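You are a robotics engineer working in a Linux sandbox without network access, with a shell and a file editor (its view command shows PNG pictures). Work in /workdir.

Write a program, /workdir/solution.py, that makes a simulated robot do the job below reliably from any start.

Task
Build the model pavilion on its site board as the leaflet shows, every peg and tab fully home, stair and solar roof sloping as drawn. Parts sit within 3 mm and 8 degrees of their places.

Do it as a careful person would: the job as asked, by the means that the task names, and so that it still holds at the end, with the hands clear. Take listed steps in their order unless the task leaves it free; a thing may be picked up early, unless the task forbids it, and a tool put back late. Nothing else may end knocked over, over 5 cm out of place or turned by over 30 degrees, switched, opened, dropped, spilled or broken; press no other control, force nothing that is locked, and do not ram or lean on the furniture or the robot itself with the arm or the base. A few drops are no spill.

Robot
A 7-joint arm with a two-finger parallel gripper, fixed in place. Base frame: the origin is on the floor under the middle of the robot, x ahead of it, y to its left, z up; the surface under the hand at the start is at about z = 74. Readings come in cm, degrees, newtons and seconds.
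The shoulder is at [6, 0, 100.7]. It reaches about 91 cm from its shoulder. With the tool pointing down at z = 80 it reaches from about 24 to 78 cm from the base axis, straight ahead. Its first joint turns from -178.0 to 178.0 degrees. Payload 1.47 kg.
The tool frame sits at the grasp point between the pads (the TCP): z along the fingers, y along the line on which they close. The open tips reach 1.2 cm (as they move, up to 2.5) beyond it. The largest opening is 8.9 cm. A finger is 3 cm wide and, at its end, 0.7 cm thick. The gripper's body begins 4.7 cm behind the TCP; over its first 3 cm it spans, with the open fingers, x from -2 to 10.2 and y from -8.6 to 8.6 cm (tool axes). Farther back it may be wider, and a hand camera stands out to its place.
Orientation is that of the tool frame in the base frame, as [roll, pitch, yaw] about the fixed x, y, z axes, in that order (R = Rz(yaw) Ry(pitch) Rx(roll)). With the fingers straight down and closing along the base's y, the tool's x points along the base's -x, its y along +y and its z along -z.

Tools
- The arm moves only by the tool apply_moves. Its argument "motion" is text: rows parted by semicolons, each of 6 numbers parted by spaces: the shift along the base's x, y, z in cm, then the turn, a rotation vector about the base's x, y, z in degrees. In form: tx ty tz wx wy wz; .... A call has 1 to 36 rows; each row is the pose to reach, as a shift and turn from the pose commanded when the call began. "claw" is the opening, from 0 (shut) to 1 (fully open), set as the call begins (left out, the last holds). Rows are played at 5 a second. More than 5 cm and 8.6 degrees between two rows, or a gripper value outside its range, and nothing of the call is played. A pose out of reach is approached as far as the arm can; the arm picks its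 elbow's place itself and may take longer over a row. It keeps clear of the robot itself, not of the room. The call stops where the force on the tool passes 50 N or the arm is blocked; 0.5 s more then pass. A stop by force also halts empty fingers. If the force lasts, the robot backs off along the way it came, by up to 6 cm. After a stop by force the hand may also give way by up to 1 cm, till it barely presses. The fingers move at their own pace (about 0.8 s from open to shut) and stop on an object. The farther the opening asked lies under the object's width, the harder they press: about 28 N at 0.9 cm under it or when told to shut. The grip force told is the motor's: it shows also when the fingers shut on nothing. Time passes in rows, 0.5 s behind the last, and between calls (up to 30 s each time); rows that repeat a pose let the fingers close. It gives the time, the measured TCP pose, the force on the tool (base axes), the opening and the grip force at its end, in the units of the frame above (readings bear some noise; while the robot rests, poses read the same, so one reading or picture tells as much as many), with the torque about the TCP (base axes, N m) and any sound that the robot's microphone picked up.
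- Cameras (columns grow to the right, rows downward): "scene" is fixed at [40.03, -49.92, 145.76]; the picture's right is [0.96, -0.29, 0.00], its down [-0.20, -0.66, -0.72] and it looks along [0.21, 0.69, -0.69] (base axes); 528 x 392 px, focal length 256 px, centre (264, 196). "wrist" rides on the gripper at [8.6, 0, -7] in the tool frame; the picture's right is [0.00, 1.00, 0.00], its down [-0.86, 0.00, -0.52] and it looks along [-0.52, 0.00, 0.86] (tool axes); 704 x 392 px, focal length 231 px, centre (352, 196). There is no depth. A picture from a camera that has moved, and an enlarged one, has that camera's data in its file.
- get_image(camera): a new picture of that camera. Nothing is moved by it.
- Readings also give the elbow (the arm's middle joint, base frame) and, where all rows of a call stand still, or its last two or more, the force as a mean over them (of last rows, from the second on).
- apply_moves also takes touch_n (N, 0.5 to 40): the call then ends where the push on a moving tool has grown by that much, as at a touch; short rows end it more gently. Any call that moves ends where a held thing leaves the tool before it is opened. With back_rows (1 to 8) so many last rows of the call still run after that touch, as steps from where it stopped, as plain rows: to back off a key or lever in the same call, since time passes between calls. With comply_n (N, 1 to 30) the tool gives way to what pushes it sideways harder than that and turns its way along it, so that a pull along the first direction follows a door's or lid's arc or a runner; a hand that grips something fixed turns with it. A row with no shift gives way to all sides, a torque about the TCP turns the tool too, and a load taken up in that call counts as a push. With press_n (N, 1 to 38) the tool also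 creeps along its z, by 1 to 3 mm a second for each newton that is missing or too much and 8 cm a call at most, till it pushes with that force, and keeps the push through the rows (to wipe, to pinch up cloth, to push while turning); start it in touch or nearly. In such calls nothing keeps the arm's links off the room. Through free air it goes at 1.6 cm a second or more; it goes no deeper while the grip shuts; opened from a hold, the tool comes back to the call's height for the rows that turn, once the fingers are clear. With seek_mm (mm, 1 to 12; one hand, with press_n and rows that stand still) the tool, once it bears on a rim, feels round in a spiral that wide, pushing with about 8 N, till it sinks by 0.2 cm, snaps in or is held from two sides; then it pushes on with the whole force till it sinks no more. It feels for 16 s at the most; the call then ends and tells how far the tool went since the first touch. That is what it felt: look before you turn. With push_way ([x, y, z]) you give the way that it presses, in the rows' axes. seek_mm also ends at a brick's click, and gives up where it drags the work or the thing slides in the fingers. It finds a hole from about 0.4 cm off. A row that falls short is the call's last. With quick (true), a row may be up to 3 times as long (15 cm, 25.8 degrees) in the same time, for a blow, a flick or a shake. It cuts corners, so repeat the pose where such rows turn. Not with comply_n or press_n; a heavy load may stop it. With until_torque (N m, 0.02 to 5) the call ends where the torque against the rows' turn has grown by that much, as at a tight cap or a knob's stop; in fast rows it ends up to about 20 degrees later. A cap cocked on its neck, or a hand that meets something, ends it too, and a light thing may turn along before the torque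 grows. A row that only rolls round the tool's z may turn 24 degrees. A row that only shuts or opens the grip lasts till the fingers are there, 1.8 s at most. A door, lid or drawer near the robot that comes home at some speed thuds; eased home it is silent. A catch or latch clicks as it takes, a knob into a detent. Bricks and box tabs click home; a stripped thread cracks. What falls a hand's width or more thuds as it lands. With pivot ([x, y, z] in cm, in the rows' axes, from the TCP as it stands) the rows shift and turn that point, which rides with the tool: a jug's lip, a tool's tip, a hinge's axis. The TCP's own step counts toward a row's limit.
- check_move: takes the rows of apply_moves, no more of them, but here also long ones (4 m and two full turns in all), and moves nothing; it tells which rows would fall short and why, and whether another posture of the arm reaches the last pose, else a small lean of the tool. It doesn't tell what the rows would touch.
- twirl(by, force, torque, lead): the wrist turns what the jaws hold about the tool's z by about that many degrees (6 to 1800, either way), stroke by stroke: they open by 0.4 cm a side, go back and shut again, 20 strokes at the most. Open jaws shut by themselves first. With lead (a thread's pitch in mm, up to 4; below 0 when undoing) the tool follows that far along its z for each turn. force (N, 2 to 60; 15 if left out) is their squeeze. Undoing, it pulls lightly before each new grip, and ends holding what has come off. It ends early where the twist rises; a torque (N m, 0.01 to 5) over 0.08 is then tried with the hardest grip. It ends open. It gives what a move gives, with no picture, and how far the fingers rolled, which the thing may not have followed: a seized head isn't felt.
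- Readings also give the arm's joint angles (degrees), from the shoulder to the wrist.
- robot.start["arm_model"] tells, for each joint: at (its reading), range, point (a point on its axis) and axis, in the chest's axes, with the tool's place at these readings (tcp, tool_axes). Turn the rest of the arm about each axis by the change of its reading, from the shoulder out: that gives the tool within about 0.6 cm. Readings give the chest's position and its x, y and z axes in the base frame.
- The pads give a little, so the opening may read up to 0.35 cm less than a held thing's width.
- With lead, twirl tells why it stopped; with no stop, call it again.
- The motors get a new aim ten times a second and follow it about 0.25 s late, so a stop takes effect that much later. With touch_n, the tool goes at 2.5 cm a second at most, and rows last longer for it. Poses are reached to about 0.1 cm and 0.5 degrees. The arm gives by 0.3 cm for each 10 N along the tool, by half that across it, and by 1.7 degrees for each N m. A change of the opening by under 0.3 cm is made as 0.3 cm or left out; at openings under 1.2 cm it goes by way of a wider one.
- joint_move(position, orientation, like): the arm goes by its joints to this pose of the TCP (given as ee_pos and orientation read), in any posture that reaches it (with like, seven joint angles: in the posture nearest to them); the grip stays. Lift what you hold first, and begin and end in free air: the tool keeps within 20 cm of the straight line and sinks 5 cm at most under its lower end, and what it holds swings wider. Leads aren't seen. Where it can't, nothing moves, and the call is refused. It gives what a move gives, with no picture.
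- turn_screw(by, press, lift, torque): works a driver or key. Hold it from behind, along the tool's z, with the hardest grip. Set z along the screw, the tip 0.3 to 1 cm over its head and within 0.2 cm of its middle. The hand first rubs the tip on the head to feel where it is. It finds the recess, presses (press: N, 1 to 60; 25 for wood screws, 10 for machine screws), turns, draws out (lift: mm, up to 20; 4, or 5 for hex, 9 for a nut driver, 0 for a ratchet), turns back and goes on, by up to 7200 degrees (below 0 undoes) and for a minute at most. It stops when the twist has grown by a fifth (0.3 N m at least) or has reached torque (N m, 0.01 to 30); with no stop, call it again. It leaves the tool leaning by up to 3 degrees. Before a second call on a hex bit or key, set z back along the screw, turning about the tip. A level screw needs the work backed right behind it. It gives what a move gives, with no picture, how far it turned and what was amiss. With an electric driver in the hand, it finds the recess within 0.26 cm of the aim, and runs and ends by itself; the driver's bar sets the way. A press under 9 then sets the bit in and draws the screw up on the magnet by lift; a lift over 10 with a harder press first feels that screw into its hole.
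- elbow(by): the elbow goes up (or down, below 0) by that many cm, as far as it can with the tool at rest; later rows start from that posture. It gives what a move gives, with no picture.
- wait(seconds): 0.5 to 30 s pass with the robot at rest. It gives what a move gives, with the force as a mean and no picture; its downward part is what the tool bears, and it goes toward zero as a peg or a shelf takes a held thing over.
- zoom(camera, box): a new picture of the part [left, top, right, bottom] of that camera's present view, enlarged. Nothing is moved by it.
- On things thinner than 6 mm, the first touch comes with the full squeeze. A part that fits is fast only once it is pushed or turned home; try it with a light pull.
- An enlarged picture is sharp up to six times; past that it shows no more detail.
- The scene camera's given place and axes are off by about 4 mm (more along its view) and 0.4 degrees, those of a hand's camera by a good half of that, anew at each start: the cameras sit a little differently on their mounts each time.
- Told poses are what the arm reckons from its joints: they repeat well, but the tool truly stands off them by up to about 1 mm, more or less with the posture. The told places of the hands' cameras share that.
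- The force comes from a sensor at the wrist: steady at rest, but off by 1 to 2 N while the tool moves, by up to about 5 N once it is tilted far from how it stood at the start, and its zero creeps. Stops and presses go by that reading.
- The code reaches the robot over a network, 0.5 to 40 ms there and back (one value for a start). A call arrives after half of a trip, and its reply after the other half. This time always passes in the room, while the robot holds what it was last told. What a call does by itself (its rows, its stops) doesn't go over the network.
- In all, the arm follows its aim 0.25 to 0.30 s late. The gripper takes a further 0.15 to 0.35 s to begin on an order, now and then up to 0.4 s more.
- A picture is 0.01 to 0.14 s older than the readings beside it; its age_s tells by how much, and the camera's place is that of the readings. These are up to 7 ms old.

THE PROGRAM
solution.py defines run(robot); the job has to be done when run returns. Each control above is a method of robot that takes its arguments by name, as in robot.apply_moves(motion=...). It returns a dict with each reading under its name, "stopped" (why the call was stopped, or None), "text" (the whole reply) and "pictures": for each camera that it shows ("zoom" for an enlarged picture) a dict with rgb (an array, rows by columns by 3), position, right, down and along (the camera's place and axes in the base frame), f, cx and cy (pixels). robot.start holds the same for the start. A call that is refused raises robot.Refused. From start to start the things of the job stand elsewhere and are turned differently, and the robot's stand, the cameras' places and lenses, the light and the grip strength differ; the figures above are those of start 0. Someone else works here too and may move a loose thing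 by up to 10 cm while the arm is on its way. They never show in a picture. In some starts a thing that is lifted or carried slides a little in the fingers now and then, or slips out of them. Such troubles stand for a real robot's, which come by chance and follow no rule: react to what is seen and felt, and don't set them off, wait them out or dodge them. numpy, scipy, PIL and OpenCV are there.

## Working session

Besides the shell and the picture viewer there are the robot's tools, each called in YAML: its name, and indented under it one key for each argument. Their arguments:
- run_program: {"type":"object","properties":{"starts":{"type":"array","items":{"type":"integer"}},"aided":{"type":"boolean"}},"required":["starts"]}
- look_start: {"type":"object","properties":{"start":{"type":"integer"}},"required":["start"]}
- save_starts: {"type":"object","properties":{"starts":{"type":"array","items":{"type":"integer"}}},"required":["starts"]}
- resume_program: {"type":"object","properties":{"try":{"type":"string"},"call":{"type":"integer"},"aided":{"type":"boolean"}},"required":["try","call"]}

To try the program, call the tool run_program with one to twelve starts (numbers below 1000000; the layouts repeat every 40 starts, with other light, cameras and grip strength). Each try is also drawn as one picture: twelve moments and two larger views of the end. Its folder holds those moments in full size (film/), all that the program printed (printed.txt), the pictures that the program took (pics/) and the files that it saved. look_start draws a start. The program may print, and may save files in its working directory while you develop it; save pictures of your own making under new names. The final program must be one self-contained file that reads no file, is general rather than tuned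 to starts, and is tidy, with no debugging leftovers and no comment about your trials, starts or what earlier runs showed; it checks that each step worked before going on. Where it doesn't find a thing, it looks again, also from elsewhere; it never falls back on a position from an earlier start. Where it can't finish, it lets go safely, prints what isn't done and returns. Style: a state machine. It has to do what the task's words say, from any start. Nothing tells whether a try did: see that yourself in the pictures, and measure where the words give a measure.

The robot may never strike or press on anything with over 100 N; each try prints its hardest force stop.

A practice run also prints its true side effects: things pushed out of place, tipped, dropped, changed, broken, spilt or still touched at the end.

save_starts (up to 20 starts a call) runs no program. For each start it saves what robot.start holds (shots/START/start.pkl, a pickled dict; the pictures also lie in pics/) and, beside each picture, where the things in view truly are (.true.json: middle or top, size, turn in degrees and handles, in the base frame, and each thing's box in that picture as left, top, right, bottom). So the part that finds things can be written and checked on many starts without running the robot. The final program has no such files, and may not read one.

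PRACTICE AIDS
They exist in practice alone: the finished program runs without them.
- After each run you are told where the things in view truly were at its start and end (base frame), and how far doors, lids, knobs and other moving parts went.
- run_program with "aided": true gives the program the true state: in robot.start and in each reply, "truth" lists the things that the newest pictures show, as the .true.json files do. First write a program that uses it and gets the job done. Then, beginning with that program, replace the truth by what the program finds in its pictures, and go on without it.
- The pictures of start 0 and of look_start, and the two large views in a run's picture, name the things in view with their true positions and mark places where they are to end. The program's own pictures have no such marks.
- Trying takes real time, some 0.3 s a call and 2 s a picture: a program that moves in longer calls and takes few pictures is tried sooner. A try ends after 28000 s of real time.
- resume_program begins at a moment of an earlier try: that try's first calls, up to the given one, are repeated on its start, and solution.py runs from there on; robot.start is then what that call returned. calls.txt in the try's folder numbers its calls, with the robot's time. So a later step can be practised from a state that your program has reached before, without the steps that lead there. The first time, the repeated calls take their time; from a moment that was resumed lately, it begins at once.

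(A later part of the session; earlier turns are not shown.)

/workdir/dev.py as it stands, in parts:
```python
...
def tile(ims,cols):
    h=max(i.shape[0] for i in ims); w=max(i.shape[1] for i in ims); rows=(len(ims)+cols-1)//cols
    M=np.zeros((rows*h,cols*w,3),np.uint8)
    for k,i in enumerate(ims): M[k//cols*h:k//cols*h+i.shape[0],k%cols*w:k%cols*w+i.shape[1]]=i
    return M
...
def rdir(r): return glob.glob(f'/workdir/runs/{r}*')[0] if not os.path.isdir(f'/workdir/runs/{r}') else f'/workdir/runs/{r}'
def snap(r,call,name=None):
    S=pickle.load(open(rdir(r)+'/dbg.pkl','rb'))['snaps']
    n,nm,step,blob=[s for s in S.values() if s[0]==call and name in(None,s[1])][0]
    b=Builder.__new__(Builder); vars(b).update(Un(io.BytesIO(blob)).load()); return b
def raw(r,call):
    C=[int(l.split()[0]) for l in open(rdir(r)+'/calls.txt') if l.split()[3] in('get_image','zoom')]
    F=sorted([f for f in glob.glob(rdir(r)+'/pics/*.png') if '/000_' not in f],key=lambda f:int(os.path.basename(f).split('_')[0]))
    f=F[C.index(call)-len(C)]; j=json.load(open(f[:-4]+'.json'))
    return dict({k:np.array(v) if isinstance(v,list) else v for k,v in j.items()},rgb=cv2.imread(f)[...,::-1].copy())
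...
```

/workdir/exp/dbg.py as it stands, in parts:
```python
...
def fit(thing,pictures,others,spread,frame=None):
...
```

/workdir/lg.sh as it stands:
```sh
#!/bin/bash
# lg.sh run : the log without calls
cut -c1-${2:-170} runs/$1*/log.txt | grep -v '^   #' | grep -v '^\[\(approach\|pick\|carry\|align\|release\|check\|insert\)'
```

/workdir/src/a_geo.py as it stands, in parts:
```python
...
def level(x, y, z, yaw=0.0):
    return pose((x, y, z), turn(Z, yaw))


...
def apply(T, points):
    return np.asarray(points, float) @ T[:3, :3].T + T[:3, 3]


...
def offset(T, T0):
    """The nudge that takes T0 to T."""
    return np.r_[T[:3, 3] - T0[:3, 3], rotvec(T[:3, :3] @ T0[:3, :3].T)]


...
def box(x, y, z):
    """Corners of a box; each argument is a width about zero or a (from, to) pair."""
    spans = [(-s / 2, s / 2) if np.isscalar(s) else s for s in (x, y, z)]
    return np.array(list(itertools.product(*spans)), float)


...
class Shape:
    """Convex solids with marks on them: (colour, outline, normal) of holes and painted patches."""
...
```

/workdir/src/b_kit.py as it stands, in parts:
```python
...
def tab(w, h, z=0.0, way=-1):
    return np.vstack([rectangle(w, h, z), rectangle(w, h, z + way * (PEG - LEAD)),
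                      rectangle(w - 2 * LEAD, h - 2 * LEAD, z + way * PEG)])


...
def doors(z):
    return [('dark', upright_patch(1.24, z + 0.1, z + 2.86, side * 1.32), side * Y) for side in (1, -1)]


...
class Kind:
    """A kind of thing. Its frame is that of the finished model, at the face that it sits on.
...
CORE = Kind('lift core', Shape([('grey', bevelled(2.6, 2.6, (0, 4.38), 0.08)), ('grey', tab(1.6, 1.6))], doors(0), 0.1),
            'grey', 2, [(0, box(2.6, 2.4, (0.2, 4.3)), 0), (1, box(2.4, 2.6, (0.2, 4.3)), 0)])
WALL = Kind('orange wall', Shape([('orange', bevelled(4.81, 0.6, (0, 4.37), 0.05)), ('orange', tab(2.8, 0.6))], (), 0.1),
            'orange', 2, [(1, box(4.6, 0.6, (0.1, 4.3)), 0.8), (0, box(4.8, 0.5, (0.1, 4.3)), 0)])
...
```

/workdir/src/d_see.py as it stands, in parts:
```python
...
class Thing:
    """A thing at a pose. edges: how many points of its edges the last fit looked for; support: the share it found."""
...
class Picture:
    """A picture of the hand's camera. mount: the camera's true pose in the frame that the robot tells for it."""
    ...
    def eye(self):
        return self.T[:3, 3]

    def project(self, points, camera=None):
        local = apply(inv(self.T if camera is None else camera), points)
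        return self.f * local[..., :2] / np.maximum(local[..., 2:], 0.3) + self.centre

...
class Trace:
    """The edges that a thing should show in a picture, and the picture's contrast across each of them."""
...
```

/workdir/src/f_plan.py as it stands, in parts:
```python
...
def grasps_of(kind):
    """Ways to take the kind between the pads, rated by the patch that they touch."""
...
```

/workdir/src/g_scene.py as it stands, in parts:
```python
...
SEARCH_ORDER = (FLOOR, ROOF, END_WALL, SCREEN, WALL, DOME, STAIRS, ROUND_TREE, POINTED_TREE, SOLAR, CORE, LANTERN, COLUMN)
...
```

View /workdir/start0/pics/000_scene.png

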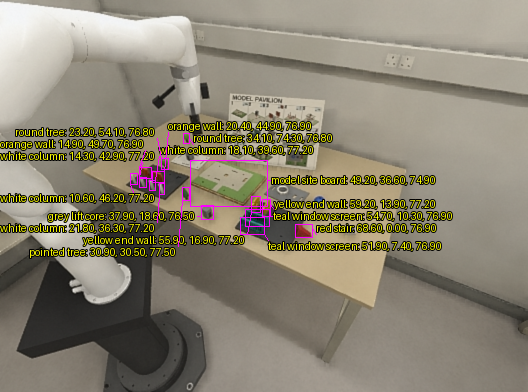

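View /workdir/runs/018_start3/film.png

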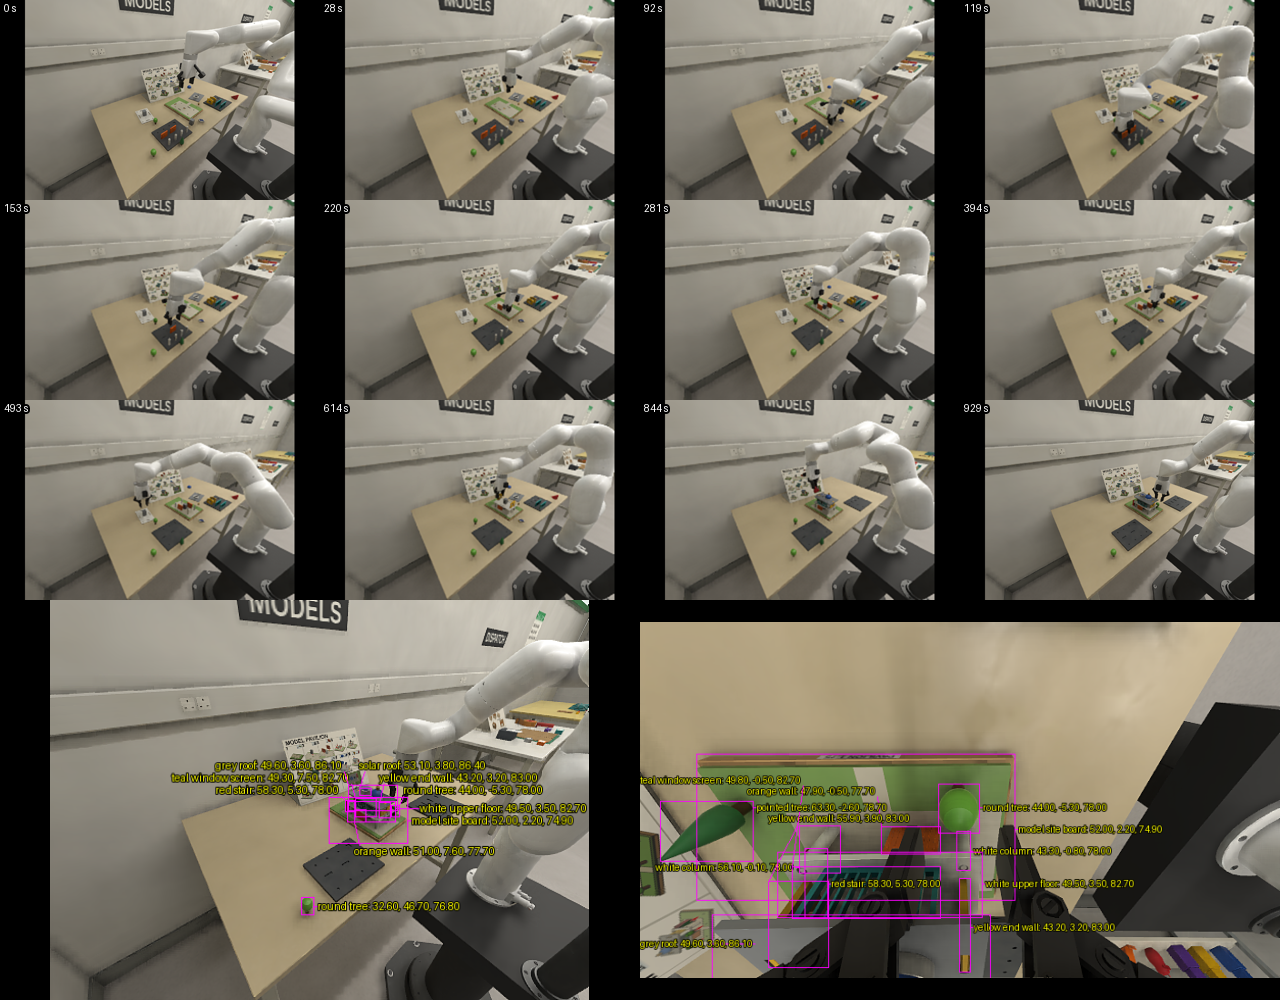

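```bash
cd /workdir && cat runs/018_start1/printed.txt; tail -12 runs/018_start1/log.txt | cut -c1-260; ./lg.sh 018_start3 150 | grep -v 'track' | sed -n 15,140p
```

```text
not done: no way to the seat
steps 4 real 255 s {}
   #185 apply_moves n=8 last=[-2.12 22.87 0.68 0.00 0.21 47.80] {'claw': 0.2815315315315315} -> p=[27.57, 31.13, 85.94] o=[-179.8, 0.1, 59.8] F=[0.4, 0.1, -0.1] w=2.48 g=0.1 q3=20.6 q7=-8.1 
   #186 elbow n=1 last=[] {'by': 20} -> p=[27.62, 31.04, 85.93] o=[-179.8, -0.1, 59.8] F=[0.5, 0.0, -0.7] w=2.48 g=0.2 q3=20.5 q7=-8.2 
   #187 apply_moves n=2 last=[-0.02 0.01 0.04 -0.16 -0.12 0.12] {} -> p=[27.61, 31.05, 86.04] o=[-179.8, -0.1, 59.8] F=[0.4, 0.0, -0.6] w=2.48 g=0.2 q3=20.5 q7=-8.2 
  fit[approach] #189 column: d=[ 0.01  0.01 -0.  ] r=[ 0.04 -0.09  0.09] sup=0.92 n=296 at [27.6  31.06 79.44] tilt 179.9
[pick] step 4 call 189 t=272 real=249
   #190 apply_moves n=2 last=[0.00 0.01 -1.52 0.01 -0.12 0.11] {} -> p=[27.55, 31.07, 84.45] o=[179.9, 0.1, 60.2] F=[0.7, 0.0, -0.7] w=2.48 g=0.0 q3=21.0 q7=-7.3 
   #191 apply_moves n=10 last=[0.01 -0.00 -5.00 0.04 -0.01 -0.04] {'touch_n': 4} -> p=[27.54, 31.07, 79.47] o=[179.9, 0.0, 60.1] F=[0.4, -0.3, -0.2] w=2.48 g=0.1 q3=21.2 q7=-3.5 
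   #192 apply_moves n=1 last=[0.01 -0.00 -0.00 0.02 0.00 -0.02] {} -> p=[27.53, 31.06, 79.47] o=[179.9, 0.0, 60.2] F=[0.6, -0.1, -0.4] w=2.48 g=0.1 q3=21.2 q7=-3.6 
   #193 apply_moves n=1 last=[0.00 0.00 0.00 0.00 0.00 0.00] {'claw': 0.0} -> p=[27.53, 31.06, 79.47] o=[179.9, 0.0, 60.2] F=[0.4, -0.1, -0.2] w=1.2 g=27.5 q3=21.2 q7=-3.6 
   #194 apply_moves n=6 last=[0.00 0.00 2.00 0.00 0.00 0.00] {} -> p=[27.55, 31.08, 81.45] o=[179.9, 0.0, 60.2] F=[0.4, 0.0, -0.7] w=1.2 g=28.1 q3=21.4 q7=-5.4 
[carry] step 4 call 194 t=280 real=253
   #195 apply_moves n=17 last=[14.92 -23.48 3.12 0.10 0.28 -62.69] {} -> p=[40.11, 15.39, 85.56] o=[-179.8, 0.0, 15.4] F=[0.4, -0.2, -0.8] w=0.0 g=22.6 q3=7.2 q7=7.4 STOP stopped in row 13: the held thing left the tool; the commanded pose is now the measured o
  find pointed tree: 1.52 [28.33 30.14 77.46] yaw -1 tilt 0 sup 0.92 0.6s
  find solar roof: 1.20 [32.63  4.67 75.12] yaw -28 tilt 0 sup 0.93 2.5s
  find lift core: 1.50 [35.28 12.49 76.45] yaw 7 tilt 0 sup 0.81 3.3s
  find lantern: 1.55 [ 46.83 -12.15  75.24] yaw -1 tilt 1 sup 0.89 1.4s
[choose] step 0 call 83 t=51 real=84
  grasp lift core G [0.  0.  4.3] z [ 0.  0. -1.] w 2.6 costs 0.51 0.01 0.00 play 1.3 1.3
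  fit[approach] #88 lift core: d=[0.06 0.02 0.07] r=[0.17 0.05 0.04] sup=0.83 n=584 at [35.35 12.51 74.61] tilt 0.1
  fit[measure_held] #97 lift core: d=[-0.01  0.04  0.02] r=[ 0.17 -0.05  0.14] sup=0.95 n=342 at [49.66  3.46 77.1 ] tilt 0.0
  == seated lift core [ 0.05 -0.01  0.01] [ 0.02 -0.01 -0.23] in tool [ 0.05  0.01 -0.01] calls 2 -> release
  fit[check] #103 lift core: d=[ 0.05 -0.    0.  ] r=[ 0.   -0.09  0.53] sup=0.84 n=545 at [49.77  3.53 75.84] tilt 0.2
[choose] step 1 call 103 t=108 real=115
  grasp orange wall G [0.   0.   4.12] z [ 0.  0. -1.] w 4.8 costs 0.60 0.74 0.24 play 0.9 1.3
  fit[approach] #108 orange wall: d=[0.05 0.01 0.03] r=[-0.07 -0.41  0.12] sup=0.98 n=733 at [38.08 34.96 75.01] tilt 0.5
  fit[measure_held] #118 orange wall: d=[ 0.    0.05 -0.17] r=[0.16 0.48 0.07] sup=0.93 n=589 at [51.36  7.63 77.42] tilt 0.5
  == seated orange wall [-0.02  0.16  0.17] [-0.09 -0.01  0.06] in tool [ 0.15 -0.01 -0.17] calls 8 -> release
  fit[check] #130 orange wall: d=[-0.04  0.18  0.2 ] r=[1.16 0.05 0.44] sup=0.92 n=662 at [51.28  7.79 76.03] tilt 1.1
[choose] step 2 call 130 t=148 real=148
  grasp orange wall G [0.   0.   4.12] z [ 0.  0. -1.] w 4.8 costs 0.60 0.06 0.26 play 1.3 1.3
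  fit[approach] #135 orange wall: d=[0.06 0.01 0.03] r=[ 0.15 -0.51 -0.07] sup=0.98 n=734 at [38.09 27.76 75.03] tilt 0.6
  fit[measure_held] #144 orange wall: d=[-0.08 -0.04 -0.02] r=[ 0.14 -0.07  0.01] sup=0.93 n=600 at [48.25 -0.54 77.19] tilt 0.2
  == seated orange wall [-0.03  0.07 -0.03] [-0.28 -0.08 -0.1 ] in tool [-0.07  0.02  0.03] calls 5 -> release
  fit[check] #153 orange wall: d=[ 0.02 -0.04 -0.03] r=[-0.86 -0.11  0.47] sup=0.94 n=728 at [48.17 -0.58 75.79] tilt 1.0
[choose] step 3 call 153 t=182 real=174
  grasp column G [ 0.    0.   -0.02] z [-0.  0.  1.] w 1.2 costs 0.61 0.00 0.00 play 1.3 1.3
  fit[approach] #158 column: d=[ 0.02 -0.03  0.02] r=[ 0.07 -0.04 -0.03] sup=0.90 n=297 at [32.55 35.93 79.4 ] tilt 179.9
  fit[measure_held] #167 column: d=[ 0.08  0.02 -0.04] r=[0.25 0.39 0.01] sup=0.92 n=204 at [43.14  7.23 81.55] tilt 179.7
  == seated column [ 0.    0.01 -0.02] [-0.29  0.25 -0.  ] in tool [ 0.01 -0.01  0.02] calls 10 -> release
  fit[check] #181 column: d=[0.02 0.02 0.03] r=[0.27 0.03 0.13] sup=0.86 n=298 at [43.13  7.17 75.88] tilt 0.3
[choose] step 4 call 181 t=243 real=223
  grasp column G [ 0.    0.   -0.02] z [-0.  0.  1.] w 1.2 costs 0.61 0.00 0.06 play 1.3 1.3
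  fit[approach] #186 column: d=[ 0.   -0.02  0.02] r=[ 0.08 -0.03 -0.02] sup=0.89 n=297 at [32.53 30.94 79.4 ] tilt 179.9
  fit[measure_held] #195 column: d=[ 0.05  0.05 -0.01] r=[ 0.34  0.38 -0.01] sup=0.87 n=209 at [55.87  7.84 81.62] tilt 179.4
  == seated column [-0.11 -0.   -0.03] [-0.14  0.02 -0.  ] in tool [-0.11 -0.01  0.03] calls 18 -> release
  fit[check] #217 column: d=[ 0.02 -0.03  0.  ] r=[-0.09 -0.11  0.08] sup=0.88 n=298 at [55.77  7.86 75.82] tilt 0.2
[choose] step 5 call 217 t=338 real=290
  grasp column G [ 0.    0.   -0.02] z [-0.  0.  1.] w 1.2 costs 0.61 0.00 0.08 play 1.3 1.3
  fit[approach] #222 column: d=[ 0.03 -0.02  0.01] r=[ 0.09  0.   -0.02] sup=0.88 n=297 at [32.55 25.94 79.4 ] tilt 180.0
  fit[measure_held] #231 column: d=[ 0.02  0.04 -0.03] r=[ 0.46  0.15 -0.  ] sup=0.92 n=184 at [43.54 -0.93 81.61] tilt 179.6
  == seated column [-0.12 -0.02  0.  ] [ 0.22 -0.1  -0.  ] in tool [-0.12  0.01 -0.  ] calls 14 -> release
  fit[check] #249 column: d=[-0.09  0.02  0.04] r=[ 0.05  0.54 -0.09] sup=0.88 n=293 at [43.33 -0.85 75.86] tilt 0.7
[choose] step 6 call 249 t=413 real=348
  grasp column G [ 0.    0.   -0.02] z [-0.  0.  1.] w 1.2 costs 0.61 0.00 0.00 play 1.3 1.3
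  fit[approach] #254 column: d=[ 0.03 -0.04  0.01] r=[ 0.13 -0.09 -0.03] sup=0.91 n=297 at [32.55 20.92 79.41] tilt 179.9
  fit[measure_held] #263 column: d=[ 0.05  0.01 -0.03] r=[0.3  0.17 0.  ] sup=0.90 n=206 at [56.28 -0.13 81.64] tilt 179.6
  == seated column [-0.05 -0.03  0.02] [ 0.14 -0.08  0.  ] in tool [-0.06  0.03 -0.02] calls 14 -> release
  fit[check] #281 column: d=[-0.01 -0.01  0.01] r=[ 0.28  0.   -0.1 ] sup=0.88 n=302 at [56.13 -0.12 75.84] tilt 0.3
[choose] step 7 call 281 t=488 real=401
  grasp upper floor G [0.  0.  4.9] z [ 0.  0. -1.] w 2.6 costs 0.51 0.05 0.00 play 1.3 1.3
  fit[approach] #285 upper floor: d=[-0.02 -0.04  0.04] r=[-0.06  0.04  0.01] sup=0.94 n=848 at [63.54 33.24 74.02] tilt 0.1
  fit[measure_held] #294 upper floor: d=[-0.01  0.05  0.01] r=[ 0.01  0.03 -0.08] sup=0.96 n=638 at [49.44  3.47 81.55] tilt 0.1
  == seated upper floor [0.06 0.02 0.01] [-0.04 -0.11 -0.  ] in tool [ 0.06 -0.02 -0.01] calls 2 -> release
  fit[check] #300 upper floor: d=[ 0.02 -0.01  0.01] r=[-0.05 -0.01 -0.04] sup=0.93 n=817 at [49.55  3.5  80.21] tilt 0.1
[choose] step 8 call 300 t=516 real=423
  grasp yellow end wall G [-0.    0.    0.34] z [0. 0. 1.] w 5.6 costs 0.60 0.38 0.00 play 1.3 1.3
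  fit[approach] #304 yellow end wall: d=[ 0.02  0.11 -0.01] r=[ 0.14 -0.16 -0.23] sup=0.99 n=605 at [ 41.57 -20.5   79.41] tilt 179.9
  fit[measure_held] #313 yellow end wall: d=[0.01 0.05 0.  ] r=[-0.26  0.31  0.1 ] sup=0.96 n=538 at [43.17  3.09 86.54] tilt 179.5
  == seated yellow end wall [-0.02  0.02 -0.  ] [ 0.06 -0.41 -0.16] in tool [-0.02 -0.02  0.  ] calls 10 -> release
  fit[check] #327 yellow end wall: d=[0.02 0.03 0.02] r=[ 0.01 -0.04 -0.24] sup=0.94 n=558 at [43.2   3.14 80.85] tilt 0.1
[choose] step 9 call 327 t=576 real=483
  grasp yellow end wall G [-0.    0.    0.34] z [0. 0. 1.] w 5.6 costs 0.60 0.36 0.00 play 1.3 1.3
  fit[approach] #331 yellow end wall: d=[ 0.    0.11 -0.04] r=[ 0.14 -0.21 -0.26] sup=0.98 n=604 at [ 41.57 -25.01  79.39] tilt 179.9
  fit[measure_held] #340 yellow end wall: d=[ 0.01  0.06 -0.04] r=[-0.34  0.23 -0.25] sup=0.95 n=550 at [55.96  3.86 86.62] tilt 179.4
  == seated yellow end wall [0.06 0.   0.  ] [-0.09 -0.14 -0.17] in tool [ 0.06  0.   -0.  ] calls 10 -> release
  fit[check] #354 yellow end wall: d=[-0.02 -0.01  0.  ] r=[-0.02  0.02 -0.03] sup=0.94 n=558 at [55.91  3.85 80.83] tilt 0.1
[choose] step 10 call 354 t=638 real=549
  grasp window screen G [0.   0.   4.29] z [ 0.  0. -1.] w 0.6 costs 0.51 0.09 0.70 play 1.3 0.6
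  fit[approach] #358 window screen: d=[ 0.02  0.01 -0.03] r=[ 0.09 -0.17 -0.21] sup=1.00 n=349 at [ 35.88 -24.05  75.01] tilt 0.1
  fit[measure_held] #367 window screen: d=[-0.02  0.02 -0.01] r=[-0.06 -0.26  0.06] sup=0.99 n=213 at [49.28  7.47 82.18] tilt 0.4
  == seated window screen [0.06 0.03 0.  ] [ 0.07  0.05 -0.1 ] in tool [ 0.06 -0.02 -0.  ] calls 2 -> release
  fit[check] #373 window screen: d=[ 0.04 -0.01  0.03] r=[ 0.01 -0.2  -0.06] sup=1.00 n=349 at [49.38  7.5  80.83] tilt 0.2
[choose] step 11 call 373 t=670 real=588
  grasp window screen G [0.   0.   4.89] z [ 0.  0. -1.] w 0.6 costs 0.51 0.08 0.65 play 1.3 0.9
  fit[approach] #377 window screen: d=[ 0.03  0.06 -0.03] r=[ 0.1  -0.13 -0.21] sup=1.00 n=349 at [ 31.89 -24.02  75.01] tilt 0.1
  fit[measure_held] #386 window screen: d=[ 0.    0.02 -0.03] r=[-0.07 -0.09  0.04] sup=0.99 n=210 at [49.81 -0.62 82.24] tilt 0.5
  == seated window screen [ 0.04 -0.02  0.02] [ 0.01 -0.12 -0.11] in tool [ 0.04  0.03 -0.02] calls 2 -> release
  fit[check] #392 window screen: d=[ 0.02 -0.02  0.02] r=[ 0.03 -0.23 -0.1 ] sup=1.00 n=349 at [49.81 -0.5  80.84] tilt 0.2
[choose] step 12 call 392 t=699 real=622
  grasp roof G [-2.    0.    3.16] z [ 0.  0. -1.] w 4.6 costs 1.91 0.05 0.27 play 1.3 1.3
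  fit[approach] #396 roof: d=[-0.01  0.01 -0.02] r=[-0.07 -0.04 -0.02] sup=0.97 n=839 at [ 56.27 -22.34  74.02] tilt 0.1
  fit[measure_held] #405 roof: d=[-0.08  0.07 -0.03] r=[ 0.16 -0.06 -0.18] sup=0.96 n=715 at [49.61  3.45 86.6 ] tilt 0.1
  == seated roof [0.07 0.01 0.02] [-0.08  0.06  0.05] in tool [ 0.01  0.07 -0.02] calls 2 -> release
  fit[check] #411 roof: d=[0.05 0.02 0.04] r=[-0.01  0.14  0.02] sup=0.93 n=806 at [49.61  3.53 85.24] tilt 0.1
[choose] step 13 call 411 t=725 real=650
  grasp dome G [-0.59  0.    2.62] z [ 0.26  0.   -0.97] w 4.6 costs 2.80 0.30 0.59 play 1.3 1.3
  fit[approach] #415 dome: d=[-0.04  0.01 -0.09] r=[-0.18 -0.18  0.15] sup=0.99 n=209 at [ 74.23 -32.85  74.65] tilt 0.1
  fit[measure_held] #424 dome: d=[-0.09  0.05  0.06] r=[-0.09  0.03 -0.  ] sup=0.97 n=169 at [47.54  3.36 88.3 ] tilt 0.2
  == seated dome [ 0.14  0.   -0.11] [ 0.13 -0.49 -0.  ] in tool [0.11 0.01 0.15] calls 2 -> release
  fit[check] #430 dome: d=[ 0.06  0.01 -0.07] r=[-0.09 -0.3  -0.02] sup=1.00 n=206 at [47.68  3.42 86.94] tilt 0.1
[choose] step 14 call 430 t=764 real=689
  grasp solar roof G [0.   0.   2.96] z [ 0.  0. -1.] w 2.4 costs 0.88 0.44 2.01 play 1.3 0.6
  fit[approach] #434 solar roof: d=[ 0.02 -0.01  0.03] r=[-0.44 -0.1   0.06] sup=0.99 n=621 at [32.65  4.66 74.58] tilt 0.3
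  fit[measure_held] #443 solar roof: d=[ 0.01  0.06 -0.02] r=[-0.08 -0.   -0.19] sup=0.96 n=513 at [53.15  3.75 87.11] tilt 0.1
  == seated solar roof [ 0.01 -0.    0.07] [ 0.07 -0.19  0.18] in tool [-0.    0.01 -0.07] calls 2 -> release
  fit[check] #449 solar roof: d=[ 0.01 -0.    0.02] r=[-0.49 -0.35 -0.42] sup=0.99 n=616 at [53.15  3.7  85.81] tilt 0.4
[choose] step 15 call 449 t=792 real=721
  grasp lantern G [0.   0.   2.83] z [ 0.  0. -1.] w 1.5 costs 1.31 0.00 0.03 play 1.3 1.3
  fit[approach] #454 lantern: d=[-0.01  0.03  0.01] r=[-0.25  0.28 -0.03] sup=0.92 n=260 at [ 46.82 -12.12  74.57] tilt 0.4
  fit[measure_held] #463 lantern: d=[-0.02  0.05  0.03] r=[-0.58 -0.25 -0.03] sup=0.88 n=226 at [47.61  3.35 90.69] tilt 0.9
  == seated lantern [0.07 0.01 0.09] [ 0.06 -0.47  0.  ] in tool [ 0.07 -0.   -0.09] calls 2 -> release
  fit[check] #469 lantern: d=[-0.03  0.03  0.  ] r=[-0.35 -0.01  0.03] sup=0.94 n=261 at [47.65  3.42 89.36] tilt 0.2
[choose] step 16 call 469 t=818 real=748
  grasp stair G [1.62 1.75 5.63] z [-0.26  0.   -0.97] w 2.0999999999999996 costs 2.18 0.66 0.61 play 1.3 1.3
  fit[approach] #474 stair: d=[-0.   -0.01 -0.01] r=[ 0.01 -0.13 -0.09] sup=0.99 n=656 at [ 32.37 -48.66  74.56] tilt 0.5
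  fit[measure_held] #484 stair: d=[ 0.09  0.05 -0.11] r=[ 0.51  0.19 -0.12] sup=0.95 n=506 at [58.58  5.27 77.25] tilt 1.3
  == seated stair [0.06 0.02 0.01] [0.   0.18 0.16] in tool [ 0.05 -0.02 -0.02] calls 2 -> release
  fit[check] #490 stair: d=[0.07 0.03 0.04] r=[ 0.12  0.34 -0.3 ] sup=0.98 n=650 at [58.43  5.24 75.87] tilt 0.4
[choose] step 17 call 490 t=858 real=788
  grasp pointed tree G [0.   0.   3.71] z [ 0.  0. -1.] w 2.4 costs 1.20 0.00 0.00 play 1.3 1.3
  fit[approach] #494 pointed tree: d=[ 0.   -0.02 -0.  ] r=[ 0.01 -0.13 -0.07] sup=0.93 n=254 at [28.34 30.13 74.53] tilt 0.2
  fit[measure_held] #503 pointed tree: d=[ 0.02  0.06 -0.01] r=[-0.23  0.36 -0.02] sup=0.97 n=288 at [63.41 -2.74 77.22] tilt 0.3
  == seated pointed tree [-0.04 -0.01 -0.03] [ 0.09 -0.28 -0.  ] in tool [-0.04  0.01  0.03] calls 5 -> release
  fit[check] #512 pointed tree: d=[-0.03  0.01 -0.  ] r=[ 0.02 -0.31 -0.02] sup=0.93 n=267 at [63.35 -2.66 75.8 ] tilt 0.3
[choose] step 18 call 512 t=893 real=825
  grasp round tree G [0.5  0.   4.78] z [ 0.  0. -1.] w 3.0 costs 1.38 0.00 0.21 play 1.3 1.3
  fit[approach] #516 round tree: d=[0.   0.01 0.01] r=[ 0.11 -0.07  0.04] sup=0.98 n=270 at [50.84 32.14 74.55] tilt 0.1
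  fit[measure_held] #526 round tree: d=[-0.05 -0.04 -0.02] r=[0.93 0.02 0.1 ] sup=0.94 n=270 at [44.14 -5.31 77.2 ] tilt 0.9
  == seated round tree [-0.02  0.13 -0.  ] [0.25 0.23 0.  ] in tool [-0.13  0.01  0.01] calls 5 -> release
  fit[check] #535 round tree: d=[-0.    0.02  0.01] r=[-0.15 -0.11 -0.08] sup=0.93 n=278 at [44.04 -5.31 75.79] tilt 0.2
```

```bash
cd /workdir && cat > tmp/t8.py <<'E'
exec(open('dev.py').read())
D=pickle.load(open('runs/018_start3/dbg.pkl','rb'))['snaps']
print([(s[0],s[1]) for s in D.values()][:24])
b=snap('018_start3',103,'choose')
ims=[]
for c in (88,103,118,130):
    r=raw('018_start3',c); ims.append(r['rgb'][...,::-1])
cv2.imwrite('tmp/a.png',tile(ims,2))
E
python3 tmp/t8.py
```

```text
[(0, 'survey'), (43, 'calibrate'), (83, 'take_stock'), (83, 'choose'), (83, 'approach'), (88, 'pick'), (93, 'carry'), (95, 'align'), (97, 'insert'), (99, 'release'), (101, 'check'), (103, 'choose'), (103, 'approach'), (108, 'pick'), (113, 'carry'), (116, 'align'), (118, 'insert'), (126, 'release'), (128, 'check'), (130, 'choose'), (130, 'approach'), (135, 'pick'), (140, 'carry'), (142, 'align')]
```

View /workdir/tmp/a.png

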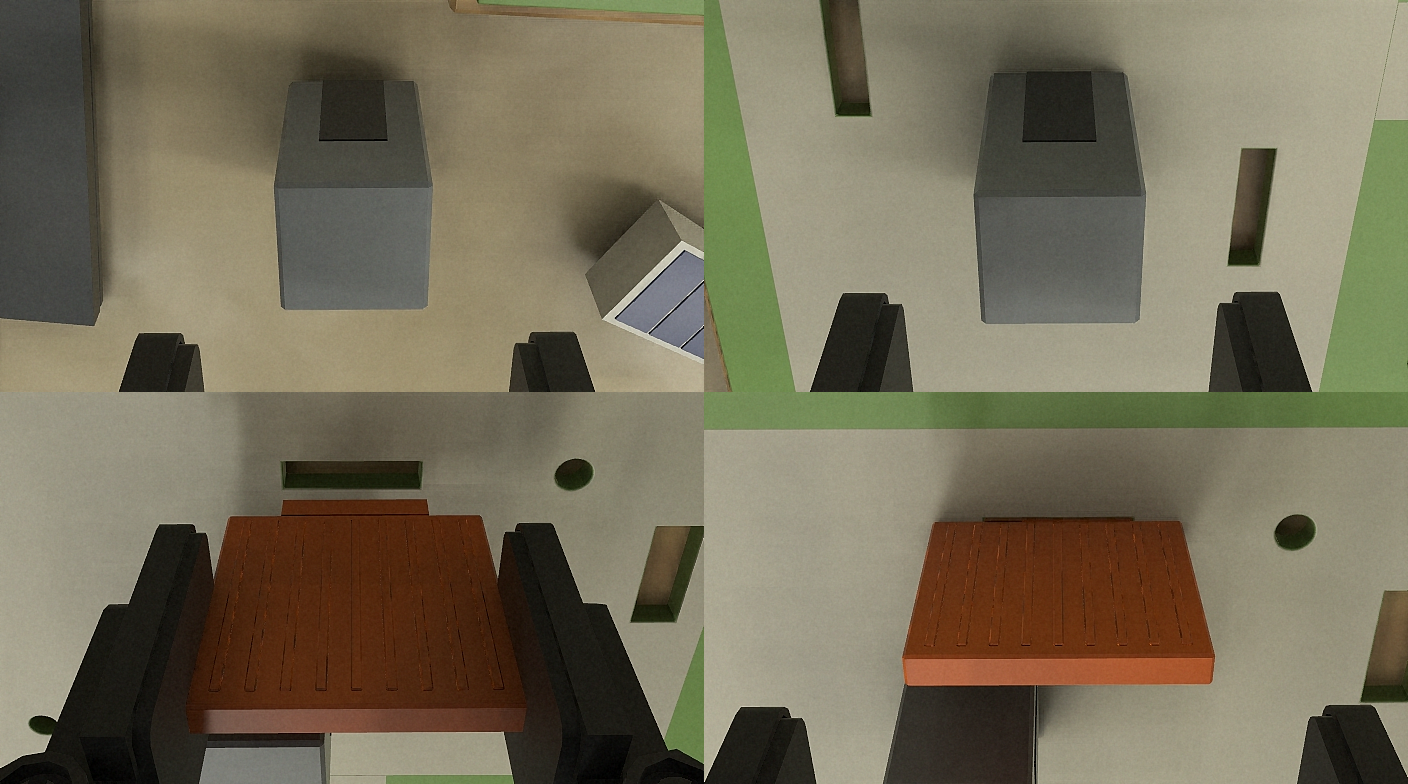

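```bash
cd /workdir && cat >> dev.py <<'E'
def fits(r,kinds=None,who=None):
    for n,w,k,T0,T1,spread,frame,others,ps in pickle.load(open(rdir(r)+'/dbg.pkl','rb'))['fits']:
        if (kinds is None or k in kinds) and (who is None or w in who) and len(ps)<=2:
            P=[]
            for i,(T,tool,op,f,c) in enumerate(ps):
                p=Picture(raw(r,n-len(ps)+1+i),tool,op,np.eye(4)); p.T=T; P.append(p)
            yield n,w,k,T0,T1,spread,frame,[Thing(globals()[a],T) for a,T in others],P
E
cat > tmp/t8.py <<'E'
exec(open('dev.py').read())
def cham(x,y,z,b):
    c=box(x,y,z); inward=np.sign(c.mean(0)-c)*b
    return np.vstack([c+inward*X,c+inward*Z])
V={'WALL':[WALL]+[Kind('w',Shape([('orange',s),('orange',tab(2.8,0.6))],(),0.1),'orange',2) for s in (box(4.8,0.6,(0,4.37)),box(4.8,0.6,(0,4.32)),box(4.8,0.6,(0,4.4)))],
 'CORE':[CORE]+[Kind('c',Shape([('grey',s),('grey',tab(1.6,1.6))],doors(0),0.1),'grey',2) for s in (cham(2.6,2.6,(0,4.4),0.08),box(2.6,2.6,(0,4.4)))]}
for r in ('018_start1','018_start3'):
  for n,w,k,T0,T1,spread,frame,others,P in fits(r,V):
    print(r,n,w,k)
    if k=='CORE' and r=='018_start3': T0=T0@level(0,0,0,90)
    for kind in V[k]:
        t=fit(Thing(kind,T0),P,[o for o in others if not np.allclose(o.T[:3,3],T0[:3,3],atol=0.5)],spread,frame); d=offset(t.T,T0); print('    ',d[:3],np.degrees(d[3:]).round(1),'%.2f'%t.support)
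E
python3 tmp/t8.py
```

```text
018_start1 90 approach CORE
     [-0.    -0.066  0.063] [ 0.2  0.2 -0.3] 0.84
     [-0.028 -0.041 -0.019] [ 0.2  0.2 -0.2] 0.88
     [-0.054 -0.01  -0.066] [ 0.7  0.7 -0.3] 0.90
018_start1 99 measure_held CORE
     [ 0.002 -0.01  -0.092] [-0.1 -0.2  0.1] 0.94
     [-0.004 -0.008 -0.103] [-0.1 -0.1  0. ] 0.96
     [-0.144  0.01  -0.226] [ 0.   0.9 -0.1] 0.98
018_start1 108 check CORE
     [ 0.009  0.033 -0.006] [-0.1 -0.3 -0. ] 0.82
     [-0.017  0.032 -0.061] [-0.1 -0.3 -0. ] 0.89
     [-0.026  0.034 -0.027] [-0.1 -0.8 -0. ] 0.83
018_start1 113 approach WALL
     [ 0.034 -0.024 -0.016] [ 0.  -0.4  0.1] 0.98
     [-0.079 -0.021 -0.061] [0.1 1.1 0.1] 1.00
     [-0.04  -0.02  -0.071] [0.1 0.1 0.1] 1.00
     [-0.074 -0.02  -0.078] [0.1 1.1 0.1] 1.00
018_start1 122 measure_held WALL
     [ 0.038 -0.071 -0.043] [-0.2 -0.1 -0.1] 0.96
     [ 0.04  -0.021 -0.072] [ 1.6 -0.4 -0. ] 0.90
     [ 0.039 -0.026 -0.061] [ 2.2 -0.4  0. ] 0.94
     [ 0.039 -0.019 -0.08 ] [ 1.3 -0.3 -0. ] 0.88
018_start1 128 check WALL
     [ 0.034  0.061 -0.002] [ 0.4 -0.1  0.1] 0.96
     [0.039 0.125 0.119] [ 0.5 -0.1  0.1] 0.98
     [0.039 0.132 0.14 ] [ 0.9 -0.1  0.1] 0.98
     [0.039 0.12  0.105] [ 0.3 -0.1  0.1] 0.98
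018_start1 133 approach WALL
     [ 0.084 -0.012 -0.013] [ 0.2 -0.7 -0.1] 0.96
     [-0.026 -0.012 -0.081] [ 0.2  0.5 -0.1] 1.00
     [-0.016 -0.012 -0.065] [ 0.2  0.1 -0.1] 1.00
     [-0.056 -0.012 -0.071] [ 0.2  1.2 -0.1] 1.00
018_start1 142 measure_held WALL
     [ 0.093 -0.153 -0.013] [-0.4  0.1 -0.3] 0.84
     [ 0.092 -0.118 -0.153] [ 2.6 -0.7  0.3] 0.87
     [ 0.088 -0.136 -0.06 ] [ 1.8 -0.5  0.2] 0.90
     [ 0.092 -0.119 -0.173] [ 2.5 -0.6  0.3] 0.87
018_start1 148 check WALL
     [-0.026  0.052 -0.023] [ 1.2 -0.   0.2] 0.95
     [-0.025  0.066  0.117] [0.4 0.  0.2] 0.99
     [-0.033 -0.055 -0.019] [-0.2  0.1  0.2] 0.98
     [-0.033 -0.018  0.005] [-0.4  0.1  0.4] 0.93
018_start3 88 approach CORE
     [0.056 0.02  0.06 ] [0.1 0.  0. ] 0.85
     [-0.009  0.012 -0.07 ] [ 0.2 -0.7  0. ] 0.83
     [-0.016  0.014 -0.104] [ 0.3 -0.8 -0.1] 0.84
018_start3 97 measure_held CORE
     [-0.034 -0.031 -0.045] [ 0.2  0.  -0.1] 0.96
     [-0.163 -0.041 -0.17 ] [-0.2  1.  -0.2] 0.99
     [-0.162 -0.038 -0.169] [-0.   1.  -0.2] 0.99
018_start3 103 check CORE
     [ 0.049 -0.005  0.002] [ 0.  -0.1  0.5] 0.86
     [-0.02  -0.007 -0.125] [ 0.1 -0.9  0.4] 0.81
     [-0.007 -0.008 -0.127] [ 0.1 -1.   0.5] 0.90
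018_start3 108 approach WALL
     [0.047 0.013 0.028] [-0.1 -0.4  0.1] 0.98
     [-0.041  0.02  -0.05 ] [0.1 0.5 0. ] 1.00
     [-0.037  0.021 -0.035] [ 0.1  0.1 -0. ] 0.99
     [-0.045  0.02  -0.063] [0.1 0.7 0. ] 1.00
018_start3 118 measure_held WALL
     [0.044 0.025 0.169] [ 0.5  0.2 -0.1] 0.93
     [ 0.048 -0.088  0.009] [ 1.3 -0.   0.2] 0.92
     [ 0.049 -0.093  0.02 ] [ 1.9 -0.   0.3] 0.95
     [ 0.047 -0.084  0.004] [ 1.  -0.1  0.3] 0.89
018_start3 130 check WALL
     [-0.037  0.177  0.202] [1.2 0.  0.4] 0.92
     [-0.03   0.094  0.147] [0.6 0.  0.1] 0.99
     [-0.032  0.103  0.168] [1.  0.1 0.1] 0.99
     [-0.03   0.091  0.132] [0.4 0.  0.1] 0.98
018_start3 135 approach WALL
     [0.057 0.011 0.034] [ 0.1 -0.5 -0.1] 0.98
     [-0.042  0.009 -0.051] [ 0.1  0.5 -0. ] 1.00
     [-0.038  0.009 -0.037] [ 0.1  0.1 -0. ] 1.00
     [-0.045  0.009 -0.061] [ 0.1  0.6 -0. ] 1.00
018_start3 144 measure_held WALL
     [0.039 0.089 0.017] [ 0.1 -0.1 -0. ] 0.93
     [ 0.031  0.196 -0.116] [ 0.2 -0.2  0. ] 0.89
     [ 0.031  0.206 -0.108] [-0.3 -0.2 -0. ] 0.92
     [ 0.032  0.19  -0.122] [ 0.5 -0.1  0.1] 0.88
018_start3 153 check WALL
     [ 0.024 -0.043 -0.025] [-0.9 -0.1  0.5] 0.94
     [ 0.014  0.085 -0.076] [0.8 0.  0.5] 1.00
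     [ 0.014  0.076 -0.053] [ 0.5 -0.   0.5] 1.00
     [ 0.012  0.107 -0.074] [1.4 0.  0.5] 1.00
```

```bash
cd /workdir && cat > tmp/t8.py <<'E'
exec(open('dev.py').read())
ims=[]
for r,c in (('018_start3',130),('018_start1',128),('018_start3',108),('018_start1',122)):
  for n,w,k,T0,T1,spread,frame,others,P in fits(r,['WALL']):
    if n==c:
        p=P[-1]; t=Thing(WALL,T0); uv=p.project(apply(T0,WALL.shape.points)); lo=uv.min(0)-10; 
        k=3; M=np.array([[k,0,-k*lo[0]+0.5*k-0.5],[0,k,-k*lo[1]+0.5*k-0.5]])
        im=cv2.warpAffine(np.clip(p.rgb*1.5,0,255).astype(np.uint8)[...,::-1].copy(),M,(380,760),flags=cv2.INTER_CUBIC)
        for u,v in (Trace(t,p,[],0.1).uv-lo)*k:
            if 0<=u<380 and 0<=v<760: im[int(v),int(u)]=(255,255,0)
        ims.append(im)
cv2.imwrite('tmp/a.png',tile(ims,4))
E
python3 tmp/t8.py
```

```text
(no output)
```

View /workdir/tmp/a.png

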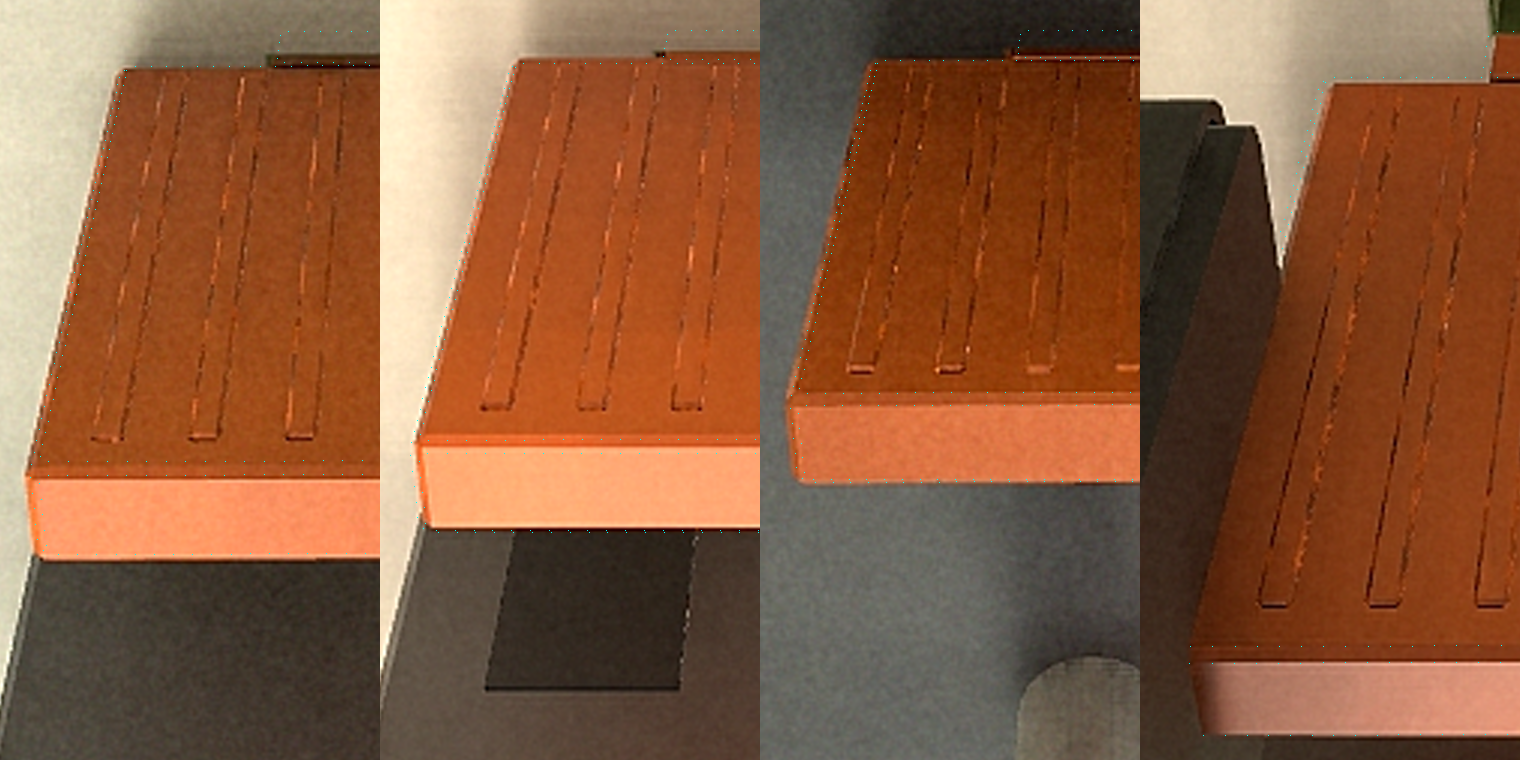

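```bash
cd /workdir && grep -A1 'touch_n.: 9' runs/018_start3/log.txt | cut -c1-330 | sed -n '1,8p'; cat tmp/t5.py; cat > tmp/t8.py <<'E'
exec(open('dev.py').read())
for k in SEARCH_ORDER:
    print(k.name,len(grasps_of(k)),[((-R[2]).round(2).tolist(),round(t)) for R,t in k.rests])
E
python3 tmp/t8.py
```

```text
   #99 apply_moves n=18 last=[-0.00 0.01 -1.71 -0.00 0.00 0.05] {'touch_n': 9} -> p=[49.78, 3.59, 80.2] o=[179.8, 0.0, 3.2] F=[0.0, 0.1, 1.0] w=2.6 g=27.3 q3=16.3 q7=5.7 STOP stopped in row 14: the force on the tool changed by as much as was asked; the commanded pose now lies on the row's line, as far along as the tool got
  == seated lift core [ 0.05 -0.01  0.01] [ 0.02 -0.01 -0.23] in tool [ 0.05  0.01 -0.01] calls 2 -> release
--
   #120 apply_moves n=18 last=[0.01 -0.00 -1.70 -0.04 0.02 0.01] {'touch_n': 9} -> p=[51.28, 7.68, 80.51] o=[179.6, 0.2, 93.3] F=[0.2, 0.2, 0.2] w=4.8 g=28.0 q3=28.0 q7=-75.0 STOP stopped in row 7: the force on the tool changed by as much as was asked; the commanded pose now lies on the row's line, as far along as the tool got
   #121 apply_moves n=2 last=[0.00 0.00 0.35 0.00 0.00 0.00] {} -> p=[51.27, 7.64, 80.86] o=[179.6, 0.2, 93.3] F=[0.2, 0.1, -0.1] w=4.8 g=27.9 q3=28.2 q7=-75.4 
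--
   #123 apply_moves n=20 last=[0.02 0.01 -1.97 0.04 -0.04 0.01] {'touch_n': 9} -> p=[51.29, 7.48, 80.5] o=[179.9, 0.6, 93.3] F=[0.1, 0.1, 0.5] w=4.8 g=27.9 q3=27.7 q7=-74.8 STOP stopped in row 9: the force on the tool changed by as much as was asked; the commanded pose now lies on the row's line, as far along as the tool got
   #124 apply_moves n=2 last=[0.00 0.00 0.36 0.00 0.00 0.00] {} -> p=[51.25, 7.49, 80.84] o=[-180.0, 0.6, 93.3] F=[0.1, -0.2, 0.1] w=4.8 g=28.1 q3=27.9 q7=-75.1 
exec(open('dev.py').read())
b=snap('009',87,'choose'); P=scans('009',b,87)[2:]
print(len(P))
t,m=b.scene.finder(P).find(CORE); print(m,t.support,t.middle,yaw_of(t.T))
b.scene.loose.append(t)
for i,(k,h,T) in enumerate(LEAFLET_STEPS):
    t0=time.time(); part=[t for t in b.scene.loose if t.kind is k][0]; seat=b.scene.board.T@T
    r=Planner(b.chain,b.scene.room(part)).transfer(k,part.T,seat)
    if r:
        a,c=r; print(k.name,len(grasps_of(k)),'G',a.grasp.G[:3,3],'z',a.grasp.G[:3,2],'w %.1f'%a.grasp.width,'costs %.2f %.2f %.2f'%(a.grasp.cost,a.cost,c.cost),a.play,c.play,'%.1fs'%(time.time()-t0))
    else: print(k.name,None,time.time()-t0)
    b.scene.loose.remove(part); part.T=seat; b.scene.built.append(part)
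upper floor 6048 [([-0.0, -0.0, -1.0], 80), ([0.0, -0.74, 0.67], 30), ([-0.55, -0.0, 0.83], 17), ([-0.0, -0.0, 1.0], 17)]
roof 2528 [([-0.0, -0.0, -1.0], 85), ([-0.0, -0.0, 1.0], 24)]
yellow end wall 5524 [([-0.0, -0.0, -1.0], 4), ([-1.0, -0.0, -0.0], 83), ([0.0, -1.0, -0.0], 6)]
window screen 8732 [([-0.0, -0.0, -1.0], 4), ([0.0, -1.0, -0.0], 83), ([-0.0, -0.0, 1.0], 7), ([-1.0, -0.0, -0.0], 4)]
orange wall 5468 [([-0.0, -0.0, -1.0], 4), ([0.0, -1.0, -0.0], 83), ([-0.0, -0.0, 1.0], 6), ([-1.0, -0.0, -0.0], 6)]
dome 1132 [([-0.0, -0.0, -1.0], 42), ([-0.0, -0.0, 1.0], 16)]
stair 10408 [([-0.0, -0.0, -1.0], 10), ([-1.0, -0.0, -0.0], 61), ([1.0, -0.0, -0.0], 61), ([-0.0, -0.67, 0.75], 29), ([0.0, 1.0, -0.0], 24), ([0.0, 0.34, -0.94], 7)]
round tree 1220 [([-0.0, -0.0, -1.0], 3), ([1.0, -0.0, -0.02], 6), ([0.92, -0.0, 0.39], 5)]
pointed tree 1220 [([-0.0, -0.0, -1.0], 4), ([0.97, -0.0, 0.23], 5)]
solar roof 4912 [([-0.0, -0.0, -1.0], 19), ([0.0, -0.22, 0.98], 59), ([-1.0, -0.0, -0.0], 25), ([1.0, -0.0, -0.0], 25), ([0.0, 1.0, -0.0], 17), ([-0.56, 0.0, -0.83], 15), ([0.56, -0.0, -0.83], 15), ([0.0, -1.0, -0.0], 11)]
lift core 6048 [([-0.0, -0.0, -1.0], 15), ([-1.0, -0.0, -0.0], 43), ([-0.0, -1.0, -0.0], 43), ([-0.0, -0.0, 1.0], 28)]
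lantern 1220 [([-0.0, -0.0, -1.0], 10), ([1.0, -0.0, -0.08], 6), ([-0.0, -0.0, 1.0], 5), ([0.73, -0.0, 0.68], 4)]
column 2076 [([-0.0, -0.0, -1.0], 5), ([1.0, -0.0, -0.0], 6)]
```

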